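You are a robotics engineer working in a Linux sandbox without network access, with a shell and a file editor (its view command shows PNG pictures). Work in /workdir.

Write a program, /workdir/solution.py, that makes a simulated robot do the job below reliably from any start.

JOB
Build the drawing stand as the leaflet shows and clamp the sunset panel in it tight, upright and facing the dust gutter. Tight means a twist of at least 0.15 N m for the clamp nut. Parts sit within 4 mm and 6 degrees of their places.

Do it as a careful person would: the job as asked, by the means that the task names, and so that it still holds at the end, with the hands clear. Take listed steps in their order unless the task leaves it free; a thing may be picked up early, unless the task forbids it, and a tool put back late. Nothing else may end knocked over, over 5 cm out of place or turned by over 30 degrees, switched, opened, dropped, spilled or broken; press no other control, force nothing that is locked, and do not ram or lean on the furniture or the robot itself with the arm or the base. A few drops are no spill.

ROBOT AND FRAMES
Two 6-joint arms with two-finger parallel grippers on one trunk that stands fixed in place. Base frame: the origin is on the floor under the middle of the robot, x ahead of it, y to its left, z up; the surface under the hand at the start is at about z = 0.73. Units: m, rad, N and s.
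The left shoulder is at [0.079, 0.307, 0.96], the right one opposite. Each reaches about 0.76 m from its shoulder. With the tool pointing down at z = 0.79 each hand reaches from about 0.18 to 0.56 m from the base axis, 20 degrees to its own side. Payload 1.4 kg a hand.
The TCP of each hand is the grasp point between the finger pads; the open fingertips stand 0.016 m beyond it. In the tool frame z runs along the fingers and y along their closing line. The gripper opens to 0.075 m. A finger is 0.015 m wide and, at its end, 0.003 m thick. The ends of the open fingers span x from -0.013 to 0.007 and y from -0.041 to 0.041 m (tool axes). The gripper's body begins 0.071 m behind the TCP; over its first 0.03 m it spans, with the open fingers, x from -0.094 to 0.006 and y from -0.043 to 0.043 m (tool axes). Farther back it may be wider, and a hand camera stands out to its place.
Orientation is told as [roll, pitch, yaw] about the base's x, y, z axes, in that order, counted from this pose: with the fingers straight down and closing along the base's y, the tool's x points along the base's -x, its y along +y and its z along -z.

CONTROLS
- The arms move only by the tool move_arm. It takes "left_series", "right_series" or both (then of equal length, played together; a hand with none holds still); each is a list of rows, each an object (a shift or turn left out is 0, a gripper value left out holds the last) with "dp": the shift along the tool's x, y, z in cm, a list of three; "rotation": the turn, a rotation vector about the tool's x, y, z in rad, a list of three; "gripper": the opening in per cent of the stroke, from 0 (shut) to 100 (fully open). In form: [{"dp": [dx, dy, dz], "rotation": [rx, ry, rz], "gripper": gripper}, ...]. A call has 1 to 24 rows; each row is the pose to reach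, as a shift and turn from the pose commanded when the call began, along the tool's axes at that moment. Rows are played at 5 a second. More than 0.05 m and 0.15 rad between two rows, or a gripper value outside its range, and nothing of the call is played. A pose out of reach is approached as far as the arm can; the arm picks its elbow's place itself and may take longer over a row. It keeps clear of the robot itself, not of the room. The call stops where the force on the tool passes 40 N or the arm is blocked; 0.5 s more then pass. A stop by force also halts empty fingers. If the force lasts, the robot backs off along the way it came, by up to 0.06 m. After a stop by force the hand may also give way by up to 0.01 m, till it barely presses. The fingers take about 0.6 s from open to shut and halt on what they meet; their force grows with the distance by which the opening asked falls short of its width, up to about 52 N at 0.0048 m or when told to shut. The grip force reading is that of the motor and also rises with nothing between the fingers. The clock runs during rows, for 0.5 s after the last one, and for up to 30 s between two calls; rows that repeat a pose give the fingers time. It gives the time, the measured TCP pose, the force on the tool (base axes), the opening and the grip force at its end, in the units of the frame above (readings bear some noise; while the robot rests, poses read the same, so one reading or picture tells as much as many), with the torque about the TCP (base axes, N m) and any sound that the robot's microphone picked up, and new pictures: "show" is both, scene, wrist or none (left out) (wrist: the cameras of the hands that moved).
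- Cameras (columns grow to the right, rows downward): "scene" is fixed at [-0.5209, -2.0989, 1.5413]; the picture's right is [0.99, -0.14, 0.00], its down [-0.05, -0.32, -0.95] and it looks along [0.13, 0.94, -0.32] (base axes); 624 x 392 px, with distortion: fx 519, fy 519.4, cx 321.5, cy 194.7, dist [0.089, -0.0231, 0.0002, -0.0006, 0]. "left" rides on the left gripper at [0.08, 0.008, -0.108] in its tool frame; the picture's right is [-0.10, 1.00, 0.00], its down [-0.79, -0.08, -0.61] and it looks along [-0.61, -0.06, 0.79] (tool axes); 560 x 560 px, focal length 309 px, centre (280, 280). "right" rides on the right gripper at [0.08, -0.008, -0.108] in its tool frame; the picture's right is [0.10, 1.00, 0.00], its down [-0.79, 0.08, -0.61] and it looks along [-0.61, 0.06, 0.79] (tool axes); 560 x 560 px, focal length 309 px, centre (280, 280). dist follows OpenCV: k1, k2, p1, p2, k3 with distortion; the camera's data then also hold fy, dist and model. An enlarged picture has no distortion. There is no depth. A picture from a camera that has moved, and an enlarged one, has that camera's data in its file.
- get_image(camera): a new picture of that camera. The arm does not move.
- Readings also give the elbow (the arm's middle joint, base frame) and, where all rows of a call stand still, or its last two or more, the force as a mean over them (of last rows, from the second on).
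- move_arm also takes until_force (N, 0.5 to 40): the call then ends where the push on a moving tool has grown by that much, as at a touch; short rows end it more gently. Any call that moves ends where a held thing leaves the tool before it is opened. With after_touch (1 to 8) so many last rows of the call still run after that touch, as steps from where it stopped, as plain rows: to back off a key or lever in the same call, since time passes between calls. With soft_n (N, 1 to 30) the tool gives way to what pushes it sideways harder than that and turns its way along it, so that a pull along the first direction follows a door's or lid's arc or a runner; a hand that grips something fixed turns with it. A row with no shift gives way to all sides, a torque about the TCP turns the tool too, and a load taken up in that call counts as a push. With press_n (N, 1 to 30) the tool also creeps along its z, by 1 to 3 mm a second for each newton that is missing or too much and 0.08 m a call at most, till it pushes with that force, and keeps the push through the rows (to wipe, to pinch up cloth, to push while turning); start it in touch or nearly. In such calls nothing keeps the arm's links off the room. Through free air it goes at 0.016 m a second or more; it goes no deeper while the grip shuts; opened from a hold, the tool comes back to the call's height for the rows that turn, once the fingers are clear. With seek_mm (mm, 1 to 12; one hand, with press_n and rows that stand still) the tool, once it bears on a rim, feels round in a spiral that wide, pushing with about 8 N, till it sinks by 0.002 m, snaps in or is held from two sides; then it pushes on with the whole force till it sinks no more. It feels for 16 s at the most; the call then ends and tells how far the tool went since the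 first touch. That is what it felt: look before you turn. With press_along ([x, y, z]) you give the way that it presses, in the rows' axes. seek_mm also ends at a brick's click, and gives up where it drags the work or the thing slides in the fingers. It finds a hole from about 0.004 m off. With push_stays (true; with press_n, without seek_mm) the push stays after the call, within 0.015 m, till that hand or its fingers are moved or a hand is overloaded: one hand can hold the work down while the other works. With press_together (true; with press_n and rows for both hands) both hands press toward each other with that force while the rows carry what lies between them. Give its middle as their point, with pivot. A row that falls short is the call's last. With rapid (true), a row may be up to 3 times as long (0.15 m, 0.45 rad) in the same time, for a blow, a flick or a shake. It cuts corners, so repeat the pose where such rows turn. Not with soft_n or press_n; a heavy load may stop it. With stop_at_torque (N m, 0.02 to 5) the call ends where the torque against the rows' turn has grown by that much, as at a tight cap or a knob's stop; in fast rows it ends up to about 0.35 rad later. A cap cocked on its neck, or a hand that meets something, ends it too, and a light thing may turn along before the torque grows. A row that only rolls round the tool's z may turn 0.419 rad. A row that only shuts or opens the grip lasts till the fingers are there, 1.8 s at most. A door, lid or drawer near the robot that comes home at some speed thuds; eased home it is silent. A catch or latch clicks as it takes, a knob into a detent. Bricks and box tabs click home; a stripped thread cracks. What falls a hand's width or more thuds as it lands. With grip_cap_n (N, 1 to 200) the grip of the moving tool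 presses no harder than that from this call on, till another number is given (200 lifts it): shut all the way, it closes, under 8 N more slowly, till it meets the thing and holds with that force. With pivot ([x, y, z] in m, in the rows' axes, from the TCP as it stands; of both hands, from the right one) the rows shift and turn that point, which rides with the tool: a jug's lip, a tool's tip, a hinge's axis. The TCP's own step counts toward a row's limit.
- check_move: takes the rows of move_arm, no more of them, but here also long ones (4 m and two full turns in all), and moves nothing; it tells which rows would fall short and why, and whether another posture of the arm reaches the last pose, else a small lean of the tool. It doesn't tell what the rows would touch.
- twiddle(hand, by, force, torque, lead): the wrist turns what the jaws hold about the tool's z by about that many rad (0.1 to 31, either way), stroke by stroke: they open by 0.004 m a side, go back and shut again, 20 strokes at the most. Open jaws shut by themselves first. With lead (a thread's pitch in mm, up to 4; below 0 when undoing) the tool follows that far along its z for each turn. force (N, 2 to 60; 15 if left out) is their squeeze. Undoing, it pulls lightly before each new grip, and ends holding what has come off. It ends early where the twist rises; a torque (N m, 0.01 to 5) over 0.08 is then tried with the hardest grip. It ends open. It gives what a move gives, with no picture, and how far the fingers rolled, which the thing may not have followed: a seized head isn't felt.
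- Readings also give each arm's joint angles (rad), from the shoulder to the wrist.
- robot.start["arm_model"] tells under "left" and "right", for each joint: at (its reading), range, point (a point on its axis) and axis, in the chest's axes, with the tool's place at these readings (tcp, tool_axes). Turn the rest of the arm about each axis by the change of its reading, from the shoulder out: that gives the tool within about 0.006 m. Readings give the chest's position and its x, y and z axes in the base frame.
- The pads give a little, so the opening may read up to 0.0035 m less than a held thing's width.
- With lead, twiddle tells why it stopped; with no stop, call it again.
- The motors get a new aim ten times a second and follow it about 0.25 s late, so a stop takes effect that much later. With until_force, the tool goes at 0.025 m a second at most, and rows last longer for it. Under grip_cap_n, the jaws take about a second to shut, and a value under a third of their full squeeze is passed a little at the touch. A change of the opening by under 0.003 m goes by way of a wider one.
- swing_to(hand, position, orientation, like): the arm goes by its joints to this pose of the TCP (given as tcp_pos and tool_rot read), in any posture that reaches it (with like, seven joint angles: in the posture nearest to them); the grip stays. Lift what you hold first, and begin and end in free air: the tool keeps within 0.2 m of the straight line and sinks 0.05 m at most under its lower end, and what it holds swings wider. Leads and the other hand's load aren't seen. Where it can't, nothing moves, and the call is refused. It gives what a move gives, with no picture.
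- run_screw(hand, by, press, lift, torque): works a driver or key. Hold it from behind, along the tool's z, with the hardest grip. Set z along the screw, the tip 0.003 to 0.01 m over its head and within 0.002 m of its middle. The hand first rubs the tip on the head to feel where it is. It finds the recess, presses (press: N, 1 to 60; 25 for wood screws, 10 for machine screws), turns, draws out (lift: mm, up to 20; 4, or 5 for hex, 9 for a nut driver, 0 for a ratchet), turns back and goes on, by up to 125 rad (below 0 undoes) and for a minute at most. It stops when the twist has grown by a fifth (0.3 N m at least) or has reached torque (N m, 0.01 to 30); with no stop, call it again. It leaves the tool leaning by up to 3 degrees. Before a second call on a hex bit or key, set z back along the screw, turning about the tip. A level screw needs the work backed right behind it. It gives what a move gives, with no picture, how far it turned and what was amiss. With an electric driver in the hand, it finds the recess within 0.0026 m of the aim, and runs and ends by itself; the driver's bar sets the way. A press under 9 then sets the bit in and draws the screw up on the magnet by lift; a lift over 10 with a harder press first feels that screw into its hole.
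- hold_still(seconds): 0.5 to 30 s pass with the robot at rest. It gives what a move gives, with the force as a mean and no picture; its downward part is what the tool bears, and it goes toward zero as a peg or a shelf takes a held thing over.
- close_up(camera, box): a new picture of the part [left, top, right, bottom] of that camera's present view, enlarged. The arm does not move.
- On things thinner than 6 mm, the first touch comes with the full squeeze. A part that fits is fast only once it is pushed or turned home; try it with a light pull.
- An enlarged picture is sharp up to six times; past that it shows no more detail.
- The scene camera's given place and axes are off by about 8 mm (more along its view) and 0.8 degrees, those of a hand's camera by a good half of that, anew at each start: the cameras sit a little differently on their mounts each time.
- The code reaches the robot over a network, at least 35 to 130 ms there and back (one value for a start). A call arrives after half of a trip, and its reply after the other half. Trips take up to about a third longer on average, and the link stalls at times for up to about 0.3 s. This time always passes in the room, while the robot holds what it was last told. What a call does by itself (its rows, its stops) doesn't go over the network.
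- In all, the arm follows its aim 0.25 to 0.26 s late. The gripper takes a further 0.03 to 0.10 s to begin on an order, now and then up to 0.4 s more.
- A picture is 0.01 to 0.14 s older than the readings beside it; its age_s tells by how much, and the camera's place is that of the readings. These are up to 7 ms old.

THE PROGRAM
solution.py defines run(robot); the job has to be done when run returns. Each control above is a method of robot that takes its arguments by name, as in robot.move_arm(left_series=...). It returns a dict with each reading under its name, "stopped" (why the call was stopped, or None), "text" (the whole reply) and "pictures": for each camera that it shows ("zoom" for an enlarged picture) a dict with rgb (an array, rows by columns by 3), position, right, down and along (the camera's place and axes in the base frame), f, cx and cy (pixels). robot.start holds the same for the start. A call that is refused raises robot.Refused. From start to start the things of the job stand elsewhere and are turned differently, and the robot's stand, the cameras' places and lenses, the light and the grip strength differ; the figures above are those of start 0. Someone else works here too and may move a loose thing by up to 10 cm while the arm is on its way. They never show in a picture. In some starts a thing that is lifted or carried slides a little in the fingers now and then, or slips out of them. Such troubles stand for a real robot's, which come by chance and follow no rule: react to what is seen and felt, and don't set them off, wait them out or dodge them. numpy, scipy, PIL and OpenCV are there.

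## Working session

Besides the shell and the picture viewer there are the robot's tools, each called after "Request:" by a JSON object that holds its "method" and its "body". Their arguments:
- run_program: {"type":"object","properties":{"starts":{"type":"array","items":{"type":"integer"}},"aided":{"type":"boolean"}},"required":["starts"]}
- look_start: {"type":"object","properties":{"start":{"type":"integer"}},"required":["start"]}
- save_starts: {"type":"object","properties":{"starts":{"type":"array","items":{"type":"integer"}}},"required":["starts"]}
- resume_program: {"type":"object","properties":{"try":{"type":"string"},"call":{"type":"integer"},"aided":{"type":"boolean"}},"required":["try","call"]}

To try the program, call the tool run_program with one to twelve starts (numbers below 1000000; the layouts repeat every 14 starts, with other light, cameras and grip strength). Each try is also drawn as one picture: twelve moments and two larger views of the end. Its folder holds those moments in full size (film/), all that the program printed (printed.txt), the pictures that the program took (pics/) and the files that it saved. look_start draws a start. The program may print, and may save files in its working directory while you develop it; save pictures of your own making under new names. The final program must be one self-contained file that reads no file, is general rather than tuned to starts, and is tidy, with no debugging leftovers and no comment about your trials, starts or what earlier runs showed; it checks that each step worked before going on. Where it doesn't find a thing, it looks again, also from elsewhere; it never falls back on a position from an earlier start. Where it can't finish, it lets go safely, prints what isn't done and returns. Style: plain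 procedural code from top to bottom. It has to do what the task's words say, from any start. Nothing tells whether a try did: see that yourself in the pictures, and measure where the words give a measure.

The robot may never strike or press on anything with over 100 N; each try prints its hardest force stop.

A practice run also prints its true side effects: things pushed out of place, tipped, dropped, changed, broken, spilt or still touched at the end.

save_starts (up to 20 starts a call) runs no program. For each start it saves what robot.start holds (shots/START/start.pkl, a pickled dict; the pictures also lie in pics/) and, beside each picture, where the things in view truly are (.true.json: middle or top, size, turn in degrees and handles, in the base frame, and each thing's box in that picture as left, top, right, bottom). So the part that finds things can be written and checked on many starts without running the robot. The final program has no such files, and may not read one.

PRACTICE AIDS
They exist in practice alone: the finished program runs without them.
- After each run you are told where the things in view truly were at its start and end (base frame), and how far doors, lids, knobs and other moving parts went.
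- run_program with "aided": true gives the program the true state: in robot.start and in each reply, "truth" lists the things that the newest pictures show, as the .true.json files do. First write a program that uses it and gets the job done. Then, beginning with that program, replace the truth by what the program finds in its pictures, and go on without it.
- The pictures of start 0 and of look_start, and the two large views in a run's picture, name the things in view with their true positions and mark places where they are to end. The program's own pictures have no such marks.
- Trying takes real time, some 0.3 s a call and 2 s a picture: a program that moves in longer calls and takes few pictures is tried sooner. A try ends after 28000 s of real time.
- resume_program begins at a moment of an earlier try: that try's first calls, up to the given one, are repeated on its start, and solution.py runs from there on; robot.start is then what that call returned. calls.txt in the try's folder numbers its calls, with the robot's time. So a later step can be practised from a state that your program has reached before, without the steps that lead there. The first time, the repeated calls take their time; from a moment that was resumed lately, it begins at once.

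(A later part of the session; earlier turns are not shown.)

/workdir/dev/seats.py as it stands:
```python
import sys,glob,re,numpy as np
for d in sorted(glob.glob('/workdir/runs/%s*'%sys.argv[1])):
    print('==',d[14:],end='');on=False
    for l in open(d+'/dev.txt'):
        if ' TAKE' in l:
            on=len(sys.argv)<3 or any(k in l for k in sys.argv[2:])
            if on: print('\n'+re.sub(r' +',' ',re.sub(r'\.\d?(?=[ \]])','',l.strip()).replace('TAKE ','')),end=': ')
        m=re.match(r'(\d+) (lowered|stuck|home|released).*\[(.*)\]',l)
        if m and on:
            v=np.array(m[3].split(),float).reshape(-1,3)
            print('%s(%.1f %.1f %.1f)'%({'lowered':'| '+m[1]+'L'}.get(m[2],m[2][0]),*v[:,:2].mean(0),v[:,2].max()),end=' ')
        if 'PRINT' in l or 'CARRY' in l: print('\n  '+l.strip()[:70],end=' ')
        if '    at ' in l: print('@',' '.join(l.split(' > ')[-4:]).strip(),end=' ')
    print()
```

```bash
cd /workdir; OMP_NUM_THREADS=1 python dev/seats.py 055 | cut -c1-250 | awk '/== 055_start65/{s=1} /== 055_start66/{s=0} !s'
```

```text
== 055_start57
26 rail right [-0 0 20 0 -0 0] skew 0.00 cost 21 [ 250 -360 730]: 
  40 CARRY [349.6  22.4 737.1] [ 314.7 -100.   730. ] cost 1.9 
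58 post 1 right [ 0 8 71 -681 -681 -1461] skew 0.00 cost 0 True: | 89L(-0.2 -0.9 16.1) h(0.3 -0.2 1.1) r(0.0 0.0 -0.0) 
101 post 2 right [ 0 8 -71 -1702 1702 793] skew 0.00 cost 0 True: | 124L(0.4 0.7 16.1) h(0.1 -0.2 1.0) r(0.0 0.0 -0.0) 
136 ledge left [ -31 0 21 0 -174 0 ] skew 0.00 cost 4 True: | 159L(0.1 0.4 10.3) h(-0.4 0.1 0.5) r(0.0 0.0 0.0) 
169 gutter left [-0 0 23 0 -0 0] skew 0.00 cost 0 True: r(0.0 0.0 0.0) 
216 rail right [ 1 -0 19 273 -0 3129] skew 0.00 cost 0 True: | 238L(0.1 -0.5 15.0) h(1.8 -0.6 0.8) r(0.0 0.0 0.0) 
248 panel left [ -90 0 72 0 -1309 0 ] skew 0.20 cost 1 True: | 275L(-2.9 1.4 11.9) h(-2.3 -1.2 -0.3) r(0.0 0.0 -0.0) 
291 clamp left [ -3 0 20 0 -523 0 ] skew 0.00 cost 0 True: | 314L(-2.1 -1.2 18.5) h(-0.8 -0.2 0.5) r(0.0 0.0 0.0) 
325 nut right [ 1 -4 19 399 -306 1799] skew 0.00 cost 0 True: | 346L(1.4 -1.3 3.7) h(-0.1 0.2 0.3) r(0.0 0.0 0.0) 
  523 PRINT The stand is built and the panel is clamped; the nut took 0. 
== 055_start58
26 nut right [ -0 -0 19 0 -0 261] skew 0.00 cost 21 [ 355 -270 730]: 
  40 CARRY [431.1  75.1 739.9] [350.1  40.  736.9] cost 3.9 
  58 CARRY [351.6  38.9 739. ] [ 315.5 -100.   730. ] cost 2.3 
79 post 1 right [ 0 8 71 -681 -681 -1461] skew 0.00 cost 0 True: | 102L(0.0 -1.3 15.6) h(-0.2 -0.5 1.2) r(0.0 0.0 -0.0) 
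114 post 2 right [ 0 8 71 -681 -681 -1461] skew 0.00 cost 0 True: | 143L(0.4 -0.7 15.6) h(0.6 0.0 0.9) r(0.0 0.0 0.0) 
155 ledge left [ -31 0 21 0 -174 0 ] skew 0.15 cost 5 True: | 189L(-0.4 -1.4 13.6) s(-2.3 -1.0 14.5) | 221L(-0.5 0.2 11.2) h(0.5 0.7 1.0) r(0.0 0.0 0.0) 
231 gutter left [ -1 0 22 0 -174 0 ] skew 0.00 cost 0 True: r(0.0 0.0 0.0) 
281 rail right [ -2 0 19 0 -349 0 ] skew 0.00 cost 0 True: | 302L(1.8 -1.0 15.6) h(1.4 -0.8 0.5) r(0.0 0.0 0.0) 
312 panel right [ 85 0 61 0 698 0 ] skew 0.25 cost 1 True: | 340L(2.7 1.2 12.3) h(0.7 0.7 -0.0) r(0.0 0.0 -0.0) 
355 clamp left [ 0 0 23 -0 -0 -1570] skew 0.00 cost 1 [460 -0 739]: 
371 clamp right [ 1 -0 20 273 -0 3129] skew 0.00 cost 0 True: | 392L(-0.2 0.2 21.1) h(0.9 -0.5 0.0) r(0.0 0.0 -0.0) 
403 nut right [ 0 -0 19 34 82 -784] skew 0.00 cost 0 True: | 426L(-0.7 -1.0 2.9) h(0.0 -0.1 0.4) r(0.0 0.0 -0.0) 
  579 PRINT The stand is built and the panel is clamped; the nut took 0. 
== 055_start60
  26 CARRY [354.8  14.3 738.8] [ 308.3 -100.   730. ] cost 0.8 
43 post 1 right [ 0 8 -71 -1702 1702 793] skew 0.00 cost 1 True: | 67L(-0.4 -0.9 17.2) h(-0.1 -0.4 1.2) r(0.0 0.0 -0.0) 
79 post 2 right [ 0 8 71 -681 -681 -1461] skew 0.00 cost 0 True: | 101L(-0.1 -0.9 16.2) h(0.9 -0.2 0.8) r(0.0 0.0 -0.0) 
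113 ledge left [ -31 0 21 0 -174 0 ] skew 0.00 cost 4 True: | 150L(-1.2 0.4 9.3) h(0.0 0.8 0.7) r(0.0 0.0 0.0) 
159 gutter left [-0 0 23 0 -0 0] skew 0.00 cost 0 True: 
  169 PRINT Trouble: the fingers missed the gutter @ next_move add_part take take 
196 gutter left [ 0 -0 23 0 -0 3141] skew 0.00 cost 0 True: 
  204 PRINT Trouble: the gutter slipped out of the fingers @ withdraw go_through play check_holds 
  232 PRINT Trouble: no hand can bring the gutter from where it is to th @ next_move next_move add_part plan_move 
258 gutter left [-0 0 23 0 -0 0] skew 0.00 cost 0 True: 
261 gutter left [ -2 0 -8 -3129 0 273] skew 0.00 cost 24 [250 315 753]: 
264 gutter left [ 0 -0 23 0 -0 3141] skew 0.00 cost 0 True: 
  275 PRINT Trouble: the gutter slipped out of the fingers @ travel go_through play check_holds 
303 gutter left [ 6 -0 24 813 -0 3034] skew 0.00 cost 0 True: r(0.0 0.0 0.0) 
352 rail right [ -3 0 18 0 -610 0 ] skew 0.00 cost 0 True: | 377L(1.6 -0.8 15.8) h(1.3 -2.0 1.2) r(0.0 0.0 0.0) 
388 panel left [ -90 0 72 0 -1309 0 ] skew 0.05 cost 0 True: 
  406 PRINT Trouble: the panel has swung down in the fingers @ next_move add_part fit_part bring_over_seat 
  425 PRINT Trouble: the left arm did not get there (it fell short) @ bring_over_seat level_panel glide go_through | 460L(-2.2 0.4 9.9) h(1.9 0.3 0.6) r(0.0 0.0 0.0) 
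473 clamp left [ 0 0 23 -0 -0 -1570] skew 0.00 cost 1 [460 -0 739]: 
489 clamp right [ 1 0 20 0 174 0 ] skew 0.00 cost 0 True: | 516L(1.2 -0.7 19.5) h(0.7 -0.4 0.2) r(0.0 0.0 0.0) 
528 nut right [ -5 -5 18 273 -661 752] skew 0.00 cost 0 True: 
  537 PRINT Trouble: the nut slipped out of the fingers @ withdraw go_through play check_holds 
565 nut left [ -8 0 17 0 -785 0 ] skew 0.00 cost 0 True: | 612L(-2.0 -1.8 2.5) h(0.1 0.1 0.5) r(0.0 0.0 0.0) 
  762 PRINT The stand is built and the panel is clamped; the nut took 0. 
== 055_start62
26 gutter left [ 0 -0 23 0 -0 3141] skew 0.00 cost 21 [320 180 730]: 
  42 CARRY [343.8 -91.7 739.1] [ 288.1 -100.   730. ] cost 1.4 
  61 CARRY [290.2 -99.4 734.2] [ 287.3 -100.   730. ] cost 1.3 
81 post 1 right [ 0 8 71 -681 -681 -1461] skew 0.00 cost 1 True: | 120L(0.9 1.2 16.7) h(0.8 -0.2 0.9) r(0.0 0.0 -0.0) 
132 post 2 right [ 0 8 71 -681 -681 -1461] skew 0.00 cost 1 True: | 162L(0.6 4.3 17.4) h(0.8 -0.4 0.8) r(0.0 0.0 -0.0) 
174 ledge right [ 31 -0 21 273 -0 3129] skew 0.15 cost 4 True: | 194L(0.5 -0.5 10.1) h(0.6 -0.2 0.4) r(0.0 0.0 0.0) 
203 gutter left [ 0 0 23 0 87 0 ] skew 0.00 cost 0 True: r(0.0 0.0 0.0) 
242 rail right [ -3 0 18 0 -698 0 ] skew 0.00 cost 0 True: | 263L(1.7 -1.0 15.9) h(2.6 -0.8 2.3) h(0.4 0.0 1.1) r(0.0 0.0 0.0) 
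277 panel right [ 84 0 61 0 523 0 ] skew 0.30 cost 1 True: | 313L(3.0 0.8 11.8) h(0.6 0.4 -0.3) r(0.0 0.0 0.0) 
327 clamp left [ -2 0 20 0 -436 0 ] skew 0.00 cost 0 True: | 360L(1.1 0.1 24.0) s(1.2 -2.2 25.6) | 381L(-1.1 -2.3 18.2) h(-0.8 -0.2 0.5) r(0.0 0.0 0.0) 
421 nut right [ 0 6 19 -410 -410 -1531] skew 0.15 cost 1 True: | 446L(1.3 -1.6 3.4) h(0.1 0.1 0.3) r(0.0 0.0 0.0) 
  599 PRINT The stand is built and the panel is clamped; the nut took 0. 
== 055_start63
  26 CARRY [350.8  26.5 738.7] [350.1  -0.  736.9] cost 3.5 
  45 CARRY [353.    4.3 739.4] [ 313.3 -100.   730. ] cost 2.1 
66 post 1 right [ 0 8 -71 -1702 1702 793] skew 0.00 cost 0 True: | 94L(0.5 -0.8 15.6) h(-0.1 -0.5 1.3) r(0.0 0.0 0.0) 
105 post 2 right [ 0 8 -71 -1702 1702 793] skew 0.00 cost 0 True: | 125L(0.6 -0.2 15.4) h(0.5 -0.4 0.9) r(0.0 0.0 0.0) 
137 ledge left [ -31 0 21 0 -174 0 ] skew 0.00 cost 4 True: | 175L(-1.8 -0.6 8.7) h(-0.4 -0.3 0.6) r(0.0 0.0 0.0) 
184 gutter left [ 6 -0 23 944 -0 2996] skew 0.00 cost 0 True: r(0.0 0.0 0.0) 
226 rail right [ -4 0 18 0 -785 0 ] skew 0.00 cost 0 True: | 250L(-0.9 2.0 19.3) s(-0.2 1.2 20.4) | 260L(-0.6 1.4 19.3) s(-1.0 0.3 20.4) | 274L(-1.0 2.1 19.6) s(0.3 0.9 21.1) | 288L(-3.1 0.4 21.1) s(-1.9 0.8 21.7) | 297L(-2.7 0.9 20.7) s(-1.7 0.9 21.
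324 panel left [ -90 0 72 0 -1309 0 ] skew 0.20 cost 1 True: | 352L(-1.7 2.6 14.8) s(-0.1 2.8 33.1) | 364L(-3.4 0.3 11.2) h(-1.6 0.9 1.1) r(0.0 0.0 -0.0) 
378 clamp left [ -3 0 20 0 -523 0 ] skew 0.00 cost 0 True: | 398L(-2.9 -1.1 17.5) h(-0.6 -0.5 0.3) r(0.0 0.0 0.0) 
409 nut right [ 6 -0 19 813 -0 3034] skew 0.00 cost 0 True: | 429L(0.5 0.6 4.0) h(0.5 0.2 0.7) r(0.0 0.0 0.0) 
  582 PRINT The stand is built and the panel is clamped; the nut took 0. 
== 055_start66
26 nut right [ 0 0 19 -0 -0 -1832] skew 0.00 cost 21 [ 285 -270 730]: 
  42 CARRY [432.5  55.3 740. ] [350.1 -40.  735.5] cost 2.8 
  62 CARRY [348.7 -38.8 737.7] [ 325. -100.  730.] cost 0.4 
82 post 1 right [ 0 9 -45 -1273 1273 1166] skew 0.00 cost 0 True: | 112L(-0.4 -0.5 14.9) h(-0.3 0.1 1.3) r(0.0 0.0 0.0) 
124 post 2 right [ 0 8 -71 -1702 1702 793] skew 0.00 cost 0 True: | 147L(1.3 0.4 17.2) h(0.6 -0.2 0.5) r(0.0 0.0 -0.0) 
159 ledge left [ 0 -0 22 0 -0 3141] skew 0.00 cost 5 [355 180 730]: 
174 ledge left [ -31 0 21 0 -174 0 ] skew 0.00 cost 4 True: | 199L(-0.5 -0.2 11.1) h(0.6 0.5 0.5) r(0.0 0.0 -0.0) 
209 gutter left [ 1 -0 22 273 -0 3129] skew 0.00 cost 0 True: r(0.0 0.0 0.0) 
257 rail right [ 4 -0 18 1202 -0 2902] skew 0.00 cost 0 True: | 279L(-0.4 1.1 18.3) h(0.4 -1.0 3.3) h(-1.2 -0.4 0.8) r(0.0 0.0 0.0) 
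294 panel left [ -90 0 72 0 -1309 0 ] skew 0.30 cost 1 True: | 325L(-3.6 0.2 10.0) h(0.2 0.1 2.6) h(2.0 -0.1 3.3) h(2.0 0.1 3.3) r(0.0 0.0 -0.0) 
348 clamp left [ 3 -0 19 1074 -0 2952] skew 0.00 cost 2 [495 -90 739]: 
364 clamp right [ 2 -0 20 545 -0 3093] skew 0.00 cost 0 True: | 386L(0.2 -1.0 19.6) h(1.0 -0.4 0.3) r(0.0 0.0 0.0) 
427 nut right [ -0 -2 18 171 -223 1301] skew 0.00 cost 0 True: | 447L(0.7 -0.6 4.4) h(0.0 -0.2 0.3) r(0.0 0.0 0.0) 
  602 PRINT The stand is built and the panel is clamped; the nut took 0. 
== 055_start67
  26 CARRY [429.8  35.7 740. ] [ 312.3 -100.   730. ] cost 2.6 
44 post 1 right [ 0 8 71 -681 -681 -1461] skew 0.00 cost 1 True: | 66L(-0.3 -0.7 15.3) h(0.1 0.5 0.6) r(0.0 0.0 0.0) 
78 post 2 right [ 0 8 71 -681 -681 -1461] skew 0.00 cost 0 True: | 99L(1.0 -0.7 14.2) h(0.7 -0.4 0.7) r(0.0 0.0 0.0) 
110 ledge left [-0 0 22 0 -0 0] skew 0.00 cost 5 [460 45 739]: 
125 ledge right [ 31 -0 21 273 -0 3129] skew 0.00 cost 4 True: | 147L(-0.8 0.1 10.8) h(0.2 0.0 0.3) r(0.0 0.0 0.0) 
157 gutter left [ 0 -0 23 0 -0 3141] skew 0.00 cost 0 True: r(0.0 0.0 0.0) 
194 rail right [ 1 0 19 0 261 0 ] skew 0.00 cost 0 True: | 216L(2.6 -0.4 15.2) h(0.9 -0.1 1.1) r(0.0 0.0 -0.0) 
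226 panel left [ -90 0 72 0 -1309 0 ] skew 0.25 cost 1 True: | 267L(-3.5 -0.8 10.8) h(-1.3 0.1 -0.3) r(0.0 0.0 -0.0) 
282 clamp left [ 9 0 20 0 -523 0 ] skew 0.00 cost 0 True: | 314L(-1.8 -2.3 18.8) h(-1.0 -0.3 0.4) r(0.0 0.0 0.0) 
325 nut right [ -0 -1 18 182 105 -2088] skew 0.00 cost 0 True: | 345L(-0.5 -1.5 4.6) h(0.1 0.2 0.4) r(0.0 0.0 0.0) 
  500 PRINT The stand is built and the panel is clamped; the nut took 0. 
```

```bash
cd /workdir; awk '$1>=159 && $1<=170 || $1>=196 && $1<=205 || $1>=231 && $1<=233 || $1>=258 && $1<=276' runs/055_start60/dev.txt | cut -c1-250
```

```text
159 LOOK r f833 base 97,96/0/138 ledge 100,97/6/146 post2 98,85/3/63
159 released True [ 0. -0.  0.  0. -0.  0. -0. -0.  0. -0. -0.  0.]
159 CHECKPOINT 159 real 512s
159 STEP ['gutter']
159 TAKE gutter left [-0.  0. 23.  0. -0.  0.] skew 0.00 cost 0.0 True
160  mv r9 p[ 279.7 -379.6 1070.9] F[-1.   0.3 -1.4] M[0.02, -0.01, 0.01] w75.0 g0   
160  route 0.015 [823 838 989 812] 0.6s
161  mv l24 p[484.9 176.8 864.7] F[1.5 0.2 1. ] M[-0.02, 0.04, 0.0] w47.6 g0   
162  mv l5 p[475.9 273.9 813.1] F[0.6 0.8 0.3] M[-0.01, 0.04, 0.02] w47.6 g0   
163  mv l1 p[475.7 274.1 813. ] F[ 0.2 -1.2  0.6] M[0.01, 0.04, -0.02] w74.6 g0   
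164 LOOK l f309 clamp 100,95/3/48 gutter 97,94/0/113 board 69,52/6/26
165  mv l4 p[472.5 273.1 783.9] F[-1.1  0.9  0.7] M[-0.01, 0.0, -0.05] w57.6 g0   
166 LOOK l f309 clamp 100,95/0/47 gutter 89,74/29/86 board 100,92/3/26
167  mv l16 p[419.2 274.2 760.7] F[ 1.2 -0.1 -0.3] M[-0.02, -0.01, -0.01] w57.6 g0   
168  mv l1 p[419.5 274.1 761.3] F[-0.2  0.1  1.5] M[0.05, 0.05, 0.05] w2.1 g53   
169  mv l9 p[419.5 274.  800.7] F[-0.1 -0.5 -1.1] M[-0.02, -0.06, 0.01] w57.5 g0   
169 PRINT Trouble: the fingers missed the gutter
169    at attempt > next_move > next_move > add_part > take > take
170  mv r1 p[ 279.8 -379.7 1071.4] F[-0.4 -0.5  0.4] M[0.0, -0.03, -0.01] w75.0 g0   
196 LOOK r f309 panel 80,81/2/160 ledge 96,85/5/156 base 82,72/0/146 post2 97,94/1/110 rail 87,83/1/180 block 78,62/0/42 board 94,86/1/54 nut 60,54/0/58
196 FIND gutter least 0.30 1.60 (array([399.8, 279.8, 738.3]), -89)
196 CHECKPOINT 196 real 580s
196 STEP ['gutter']
196 TAKE gutter left [   0.    -0.    23.     0.    -0.  3141.6] skew 0.00 cost 0.0 True
197  mv r3 p[ 278.2 -378.7 1071.5] F[ 1.3 -0.4  2.3] M[0.03, 0.05, 0.04] w75.0 g0   
198  mv l11 p[406.1 277.9 810.1] F[-3.  -0.5 -0.3] M[0.02, 0.0, -0.05] w74.5 g0   
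199 LOOK l f309 clamp 96,90/1/106 gutter 94,89/1/113 board 94,88/4/34
200  mv l4 p[400.1 278.5 783.2] F[0.5 1.  1.9] M[0.05, 0.05, -0.02] w57.5 g0   
201 LOOK l f309 gutter 96,89/1/112 clamp 95,88/2/83 board 86,78/1/30
202  mv l11 p[396.5 278.2 762.9] F[-1.1  0.8 -0.2] M[-0.03, 0.0, -0.05] w57.5 g0   
203  mv l1 p[397.9 278.5 763.6] F[1.7 0.  0. ] M[0.03, 0.01, 0.01] w33.1 g53   
204  mv l6 p[399.5 279.2 812.4] F[ 1.7 -0.2  0.5] M[0.03, 0.02, 0.01] w0.0 g39  stopped in row 6 (left hand): the held thing left the tool; the commanded pose is now the measured one stopped in row 6 (left hand): the held thing left the tool; the com
204 PRINT Trouble: the gutter slipped out of the fingers
204    at attempt > next_move > next_move > add_part > take > take > withdraw > go_through > play > check_holds
205  mv l1 p[399.5 279.2 812.4] F[ 0.2 -0.2  0.1] M[-0.03, 0.03, -0.02] w10.0 g0   
231  mv r5 p[ 270.8 -386.8 1049.4] F[ 2.7 -1.1  1.4] M[-0.04, 0.0, 0.03] w75.0 g0   
232 LOOK r f309 panel 63,60/1/104 rail 88,88/1/163 base 72,71/1/91 block 86,72/1/46 post2 98,66/1/50 ledge 93,84/1/80 board 96,89/1/53 !nut 53,47/2/64
232 CHECKPOINT 232 real 640s
232 STEP ['gutter']
232 PRINT Trouble: no hand can bring the gutter from where it is to the stand
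232    at attempt > next_move > next_move > add_part > plan_move
233  mv r3 p[ 273.7 -379.6 1068.9] F[ 0.7 -0.7  1.7] M[-0.01, 0.05, 0.0] w75.0 g0   
258 LOOK r f309 panel 73,69/0/90 post2 91,81/8/111 rail 87,89/15/179 ledge 95,84/8/123 base 77,69/0/120 block 83,61/1/42 board 90,79/1/54 nut 65,55/2/66
258 FIND gutter least 0.90 1.94 (array([398.1, 279.7, 737. ]), 92)
258 CHECKPOINT 258 real 709s
258 STEP ['gutter'] clamp 0.3
258 TAKE gutter left [-0.  0. 23.  0. -0.  0.] skew 0.00 cost 0.3 True
259  mv r3 p[ 278.3 -378.5 1069.2] F[ 0.1  0.8 -1.8] M[0.01, 0.02, -0.04] w75.0 g0   
260  mv l11 p[400.7 279.9 814.6] F[-1.2  0.2  1.4] M[0.03, 0.0, 0.0] w75.0 g0   
261 LOOK l f309 clamp 97,93/0/110 board 97,88/3/35 gutter 100,93/0/76
261 in hand False
261 CHECKPOINT 261 real 728s
261 STEP ['gutter']
261 TAKE gutter left [   -2.8     0.     -8.8 -3129.6     0.    273.8] skew 0.00 cost 24.9 [250.  315.  753.9]
262  mv r1 p[ 278.5 -378.6 1069.7] F[ 0.6  0.5 -0.2] M[0.06, 0.01, 0.0] w75.0 g0   
263  mv l2 p[398.9 268.7 812.6] F[ 0.8  0.4 -1.8] M[-0.02, -0.03, -0.02] w75.0 g0   
264 LOOK l f309 clamp 96,91/3/110 board 97,90/5/37 gutter 92,91/0/113
264 in hand False
264 CHECKPOINT 264 real 744s
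264 STEP ['gutter']
264 TAKE gutter left [   0.    -0.    23.     0.    -0.  3141.6] skew 0.00 cost 0.3 True
265  mv r1 p[ 278.6 -378.6 1069.8] F[0.3 0.2 0.5] M[0.01, 0.02, -0.02] w75.0 g0   
266  mv l2 p[399.  279.  810.7] F[-0.5 -0.8  1. ] M[0.02, 0.04, 0.01] w75.0 g0   
268 LOOK l f309 clamp 97,92/0/103 gutter 94,92/1/112 board 100,94/1/34
269  mv l5 p[398.9 277.4 780.5] F[0.  0.2 0.6] M[0.0, 0.01, -0.01] w58.0 g0   
270 LOOK l f309 clamp 97,93/0/69 gutter 95,90/2/105 board 96,88/1/31
271  mv l10 p[396.6 278.5 758.4] F[ 1.2 -0.2 -0.2] M[0.01, -0.01, 0.0] w58.0 g0   
272  mv l1 p[397.9 278.8 758.5] F[-0.8 -0.4  0. ] M[-0.02, 0.04, 0.0] w33.4 g53   
273  mv l6 p[399.  280.1 807.3] F[ 0.9 -1.2 -3.1] M[0.0, -0.02, 0.0] w33.4 g53   
274 LOOK l f309 clamp 98,94/2/105 gutter 87,66/5/78 board 96,87/0/27
274 in hand [ 0.   0.4 -4.3  5.1 -0.7 -2.8]
274  route 0.015 [806 899 971 912 800] 2.1s
275  mv l24 p[340.9 212.3 906. ] F[ 1.9 -1.7  1.2] M[0.01, 0.04, -0.02] w0.0 g37  stopped in row 10 (left hand): the held thing left the tool; the commanded pose is now the measured one stopped in row 10 (left hand): the held thing left the tool; the
275 PRINT Trouble: the gutter slipped out of the fingers
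275    at attempt > next_move > next_move > add_part > fit_part > bring_over_seat > travel > go_through > play > check_holds
276  mv l1 p[340.7 212.4 905.7] F[ 1.5 -0.9  0.7] M[0.0, 0.03, 0.0] w10.0 g0   
```

```bash
cd /workdir; awk '$1>=388 && $1<=445' runs/055_start60/dev.txt | cut -c1-230
```

```text
388 LOOK l f628 panel 92,81/0/124 rail 87,89/4/165 block 85,66/2/27 post2 97,66/2/38 post1 85,80/1/40 nut 72,67/1/58
388 released True [-0. -0.  0. -0. -0.  0. -0. -0.  0. -0. -0.  0.]
388 CHECKPOINT 388 real 1007s
388 STEP ['panel']
388 TAKE panel left [  -90.6     0.     72.8     0.  -1309.      0. ] skew 0.05 cost 0.7 True
389  mv r17 p[ 281.4 -379.1 1069.7] F[ 0.5  0.2 -1.3] M[0.02, -0.01, 0.03] w34.2 g0   
390  mv r1 p[ 280.9 -378.6 1070.4] F[ 0.8 -0.5  1.4] M[0.01, 0.01, 0.01] w74.7 g0   
390  route 0.015 [ 985 1021  915  859] 0.5s
391  mv l24 p[597.5 -31.1 898.2] F[-5.6  2.4  1.4] M[0.02, -0.04, -0.03] w75.0 g0   
392  mv l1 p[600.3 -61.  873.3] F[-7.2  2.9  1.1] M[0.05, 0.0, -0.01] w75.0 g0   
393 LOOK l f309 panel 97,95/4/171 block 100,96/2/47 board 100,92/4/29
394  mv l6 p[601.4 -77.7 842.6] F[-5.5  1.3  1.4] M[0.02, 0.03, -0.01] w31.2 g0   
395 LOOK l f309 panel 90,66/1/85 block 96,90/1/31 board 100,91/1/25
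396  mv l10 p[600.  -91.5 825.9] F[ 3.5 -1.3 -0.8] M[0.01, 0.02, -0.02] w31.2 g0   
397  mv l12 p[599.9 -90.8 828.6] F[ 5.  -2.  -1.3] M[0.0, 0.05, -0.01] w22.2 g0   
398  mv l1 p[600.5 -91.2 830.6] F[ 0.3 -0.3  0.3] M[-0.09, 0.06, -0.03] w5.6 g53   
399  mv l4 p[600.6 -88.6 859.7] F[-3.7  1.5 -2.2] M[0.09, -0.04, 0.01] w5.6 g53   
400 LOOK l f309 panel 92,66/0/55 block 95,90/3/46 board 100,92/2/28
400 in hand [ 0.2 -0.1 -0.6  3.3  9.5  3.3]
400  route 0.015 [ 849 1071  878] 3.2s
401  mv l24 p[291.6 -21.7 903. ] F[ 1.2 -0.4  0.9] M[0.14, 0.06, 0.05] w5.6 g52   
402  mv l1 p[285.6 -12.5 883.1] F[ 0.3 -0.7  1.4] M[0.21, 0.07, 0.02] w5.6 g53   
403 LOOK l f309 rail 92,79/2/80 post2 96,66/1/66 base 100,75/3/34 ledge 95,88/3/82 post1 88,50/1/62 gutter 74,64/3/66 panel 96,66/2/57
404  mv r7 p[ 217.1 -124.6 1032.6] F[1.5 0.7 1.8] M[0.01, 0.04, 0.03] w74.7 g0   
405 LOOK r f309 base 80,88/1/113 board 98,95/11/78 ledge 90,83/1/44 gutter 83,72/8/124 rail 91,79/4/96 panel 87,82/1/189
406  mv r7 p[ 279.7 -380.4 1069.4] F[-0.5  0.  -1.8] M[-0.02, -0.02, -0.06] w74.7 g0   
406 PRINT Trouble: the panel has swung down in the fingers
406    at attempt > next_move > next_move > add_part > fit_part > bring_over_seat
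407  mv r1 p[ 279.6 -380.8 1069.5] F[ 0.  -0.3 -1.4] M[-0.04, -0.01, -0.02] w74.7 g0   
407  route 0.015 [ 875 1005 1071 1068] 5.4s
408  mv l24 p[ 291.6  191.7 1049.1] F[-1.2 -0.5 -2.6] M[0.09, -0.01, -0.01] w5.6 g53   
409  mv l16 p[ 278.3  381.3 1061.7] F[ 0.7  0.3 -1.1] M[-0.04, 0.03, 0.01] w5.6 g53   
410  mv r7 p[ 260.  -138.2 1102.9] F[-1.3 -1.6 -2.2] M[0.03, 0.0, 0.04] w74.7 g0   
411 LOOK r f309 ledge 98,97/2/190 board 99,98/2/164 rail 97,95/1/169 base 100,95/2/48 post1 94,92/5/72 post2 100,92/1/72 clamp 80,73/1/96 block 100,97/3/108 gutter 95,84/2/72 nut 76,73/0/65
412  mv r14 p[ 434.2 -187.7  979.7] F[-1.  -0.9 -0.3] M[-0.03, 0.01, -0.03] w74.7 g0   
413 LOOK r f309 base 86,86/1/130 ledge 91,83/1/59 rail 95,95/0/74 gutter 80,55/7/55 post1 92,73/1/68 post2 83,61/1/79 board 91,87/1/73 block 96,85/2/62 nut 69,66/1/62
414  mv r9 p[455.  -93.8 989.1] F[3.4 1.2 0.9] M[-0.02, 0.02, 0.0] w74.7 g0   
415 LOOK r f309 panel 84,74/1/125 clamp 80,66/5/110 post1 100,88/1/35 rail 94,87/1/86 board 87,78/1/58 nut 83,81/2/43
416  mv r11 p[ 429.1 -100.1 1077.4] F[-4.1 -2.6 -3.2] M[0.04, -0.04, 0.0] w74.7 g0   
417 LOOK r f309 block 95,88/3/90 nut 93,87/6/62
418  mv r7 p[ 456.2 -377.4 1075.8] F[-0.2  0.  -0.7] M[0.01, -0.03, -0.06] w74.7 g0   
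419 LOOK r f309 block 91,82/2/126
420  mv r5 p[ 276.4 -376.2 1048. ] F[1.9 0.3 1.1] M[0.02, 0.05, -0.03] w74.7 g0   
421 LOOK r f309 block 91,85/0/123 post2 90,66/0/52 base 75,76/0/61 ledge 92,80/3/77 board 100,95/0/60 gutter 76,49/0/38 !nut 54,49/1/64 rail 92,89/0/28
421 FIND base least 0.53 None (array([309.5, -97.4, 731.5]), -86)
421 FIND clamp least 0.67 None (array([550.3, 325.4, 739.5]), 161)
421 FIND base least 0.53 None (array([309.5, -97.4, 731.5]), -86)
421 FIND clamp least 0.67 None (array([550.3, 325.4, 739.5]), 161)
421 CHECKPOINT 421 real 1112s
421 STEP ['panel']
421  route 0.015 [1061 1110 1001  973  916] 4.0s
422  mv l24 p[ 342.2   -2.3 1083. ] F[ 1.6  1.2 -1.5] M[0.09, -0.03, 0.0] w5.6 g53   
423  mv l13 p[317.7 -16.8 918.6] F[-2.   0.9 -0.7] M[0.18, 0.11, 0.02] w5.6 g54   
424 LOOK l f309 panel 96,66/0/58 post2 56,56/2/48 ledge 92,87/1/75 base 60,59/0/25 gutter 76,69/9/68 post1 65,65/2/49 block 93,85/2/33
425  mv l18 p[321.5 -30.3 888.4] F[0.1 1.2 3.8] M[-0.47, 0.02, -0.02] w5.6 g53   
425 PRINT Trouble: the left arm did not get there (it fell short)
425    at attempt > next_move > next_move > add_part > fit_part > bring_over_seat > level_panel > glide > go_through
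426  mv r3 p[ 276.4 -379.8 1069.6] F[0.4 0.5 0.6] M[0.02, 0.02, 0.05] w74.7 g0   
426  route 0.015 [ 880  991 1090 1068] 3.6s
427  mv l24 p[ 387.6  196.2 1063.3] F[ 2.6 -0.7  0. ] M[0.09, 0.09, 0.05] w5.6 g54   
428  mv l12 p[ 272.8  375.2 1073.3] F[-0.6  0.4 -3. ] M[-0.01, 0.02, -0.01] w5.6 g53   
429  mv r7 p[ 251.3 -112.5 1090.2] F[-1.2 -0.8 -1.6] M[0.06, -0.02, 0.03] w74.7 g0   
430 LOOK r f309 ledge 99,97/1/186 base 94,95/2/104 board 99,97/2/164 rail 92,96/10/169 gutter 83,78/4/146 post2 75,72/2/72 post1 95,92/2/72 clamp 80,71/0/96 block 100,97/3/85 nut 84,81/0/65
431  mv r11 p[ 442.3 -212.6  993.4] F[-0.3 -0.8  1. ] M[-0.07, 0.02, -0.05] w74.7 g0   
432 LOOK r f309 base 75,78/1/138 ledge 93,80/1/75 rail 79,73/12/67 gutter 84,52/1/88 post2 91,89/4/91 block 86,76/2/126 clamp 83,73/5/110 board 92,87/0/76 nut 65,62/0/61
433  mv r6 p[424.5 -58.1 978.5] F[0.6 0.6 1.1] M[-0.03, 0.03, -0.04] w74.7 g0   
434 LOOK r f309 panel 75,67/5/121 rail 91,80/3/98 clamp 94,88/9/107 post1 100,88/3/31 board 96,92/1/57
435  mv r11 p[ 429.3 -127.1 1111.7] F[-3.3 -1.7 -3.5] M[0.02, -0.02, 0.03] w74.7 g0   
436 LOOK r f309 block 98,94/3/84 nut 96,90/8/60
437  mv r5 p[ 462.6 -325.5 1074.6] F[ 0.6 -0.4  0.2] M[-0.01, -0.02, -0.02] w74.7 g0   
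438 LOOK r f309 block 89,78/2/126 nut 69,62/3/63
439  mv r5 p[ 276.8 -360.3 1037.6] F[1.2 0.8 1.5] M[-0.03, 0.01, -0.01] w74.7 g0   
440 LOOK r f309 post2 93,83/2/64 ledge 94,81/1/114 base 86,76/1/84 block 90,79/1/98 board 100,95/1/60 gutter 88,57/1/69 rail 89,93/2/47 nut 60,55/1/64
440 FIND base least 0.65 None (array([309.6, -97.4, 731.5]), -86)
440 FIND base least 0.65 None (array([309.6, -97.4, 731.5]), -86)
440 CHECKPOINT 440 real 1205s
440 STEP ['panel']
440  route 0.015 [1074 1125 1030  915] 4.1s
441  mv l24 p[ 317.9  -12.7 1126.4] F[-2.1 -0.3 -3.1] M[0.14, 0.03, 0.03] w5.6 g54   
442  mv l11 p[321.1 -16.  914.7] F[-1.   0.7  1. ] M[0.13, 0.05, 0.03] w5.6 g53   
443 LOOK l f309 panel 93,66/0/58 post2 56,57/1/46 ledge 92,87/1/71 base 60,60/0/28 gutter 75,70/7/73 !post1 7,11/0/51 block 94,85/1/36
444  mv l18 p[321.  -29.2 884.9] F[ 0.5 -0.2  3.4] M[-0.42, 0.01, 0.03] w5.6 g53   
445  mv l6 p[315.8 -20.4 900.6] F[-0.2 -0.8 -2. ] M[-0.15, -0.07, -0.02] w5.6 g53   
445  route 0.015 [893 878] 0.1s
```

```bash
cd /workdir/dev; export OMP_NUM_THREADS=1; python ov.py 055_start60 261 264 405 424 -c 2 -s 700; cat t_alike.py; grep -n "FIND gutter" ../runs/055_start60/dev.txt; ls ../runs/055_start60/ov | tr '\n' ' ' | cut -c1-1200
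```

```text
# t_alike.py RUN first last name next_view : score lookalikes over a survey's views
from ov import *
import os
run=sys.argv[1];d=glob.glob('/workdir/runs/%s*'%run)[0];name=sys.argv[4]
al=sorted(int(os.path.basename(f)[:-4]) for f in glob.glob(d+'/ov/*'))
ns=[n for n in al if int(sys.argv[2])<=n<=int(sys.argv[3])]
w=load(run,[n for n in al if n>ns[-1]][0],False)[0];t=w.things[name];t.fell=True
views=[]
for n in ns:
    w2,v=load(run,n,False);v.hand=w.hands[v.hand.name=='right'];views.append(v)
for h in w.hands: h.width=.075
c=shift(z=min(t.shape.bounds[2].mean(),.011));T0=t.pose;before=snapshot(w)
for fl in (0,1):
  for k in range(4):
    roll_back(w,before);T=T0@c@turn(Y,PI*fl)@turn(X,k*PI/2)@inv(c);T=shift(z=corners(t,T0)[:,2].min()-corners(t,T)[:,2].min())@T
    assume(w,t,None,T,ROUGHLY);out=[]
    for v in views:
        recall(w,v.postures);f=fit_thing(w,v,t)
        if f and f.count>=25:
            out.append((f.merit,f.count))
            if f.share>.55 and f.support>.25 and f.surprise<30: learn(w,f)
    o=np.array(out)
    print(fl,k,'lean %.1f'%lean_of(t,T),'old %.2f'%((o[:,0]-.42)*np.minimum(o[:,1]/80,1)).sum(),*['p%.2f:%5.0f'%(p,((o[:,0]-p)*o[:,1]).sum()) for p in(.2,.28,.35)])
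38:26 FIND gutter least 0.30 2.12 (array([472.9, 277.3, 738.1]), 92)
250:196 FIND gutter least 0.30 1.60 (array([399.8, 279.8, 738.3]), -89)
322:258 FIND gutter least 0.90 1.94 (array([398.1, 279.7, 737. ]), 92)
382:303 FIND gutter least 0.30 1.33 (array([338.2, 254.9, 731.8]), 91)
003.pkl 005.pkl 007.pkl 009.pkl 011.pkl 013.pkl 016.pkl 018.pkl 020.pkl 022.pkl 024.pkl 026.pkl 032.pkl 033.pkl 042.pkl 043.pkl 048.pkl 050.pkl 054.pkl 057.pkl 060.pkl 061.pkl 065.pkl 066.pkl 073.pkl 074.pkl 078.pkl 079.pkl 082.pkl 084.pkl 088.pkl 091.pkl 094.pkl 095.pkl 099.pkl 100.pkl 107.pkl 108.pkl 112.pkl 113.pkl 116.pkl 118.pkl 122.pkl 124.pkl 127.pkl 128.pkl 132.pkl 133.pkl 135.pkl 136.pkl 145.pkl 146.pkl 148.pkl 149.pkl 154.pkl 155.pkl 158.pkl 159.pkl 164.pkl 166.pkl 173.pkl 175.pkl 177.pkl 179.pkl 181.pkl 183.pkl 186.pkl 188.pkl 190.pkl 192.pkl 194.pkl 196.pkl 199.pkl 201.pkl 209.pkl 211.pkl 213.pkl 215.pkl 217.pkl 219.pkl 222.pkl 224.pkl 226.pkl 228.pkl 230.pkl 232.pkl 235.pkl 237.pkl 239.pkl 241.pkl 243.pkl 245.pkl 248.pkl 250.pkl 252.pkl 254.pkl 256.pkl 258.pkl 261.pkl 264.pkl 268.pkl 270.pkl 274.pkl 280.pkl 282.pkl 284.pkl 286.pkl 288.pkl 290.pkl 293.pkl 295.pkl 297.pkl 299.pkl 301.pkl 303.pkl 307.pkl 309.pkl 313.pkl 316.pkl 319.pkl 320.pkl 326.pkl 327.pkl 330.pkl 331.pkl 333.pkl 334.pkl 339.pkl 340.pkl 351.pkl 352.pkl 356.pkl 358.pkl 362.pkl 365.pkl 368.pkl 369.pkl 371.pkl 372.pkl 375.pkl 376.pkl 383.pkl 384.pkl 387.pkl 388.pkl 393.pkl 395.pkl 400.pkl 403.pkl 405.pkl 
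```

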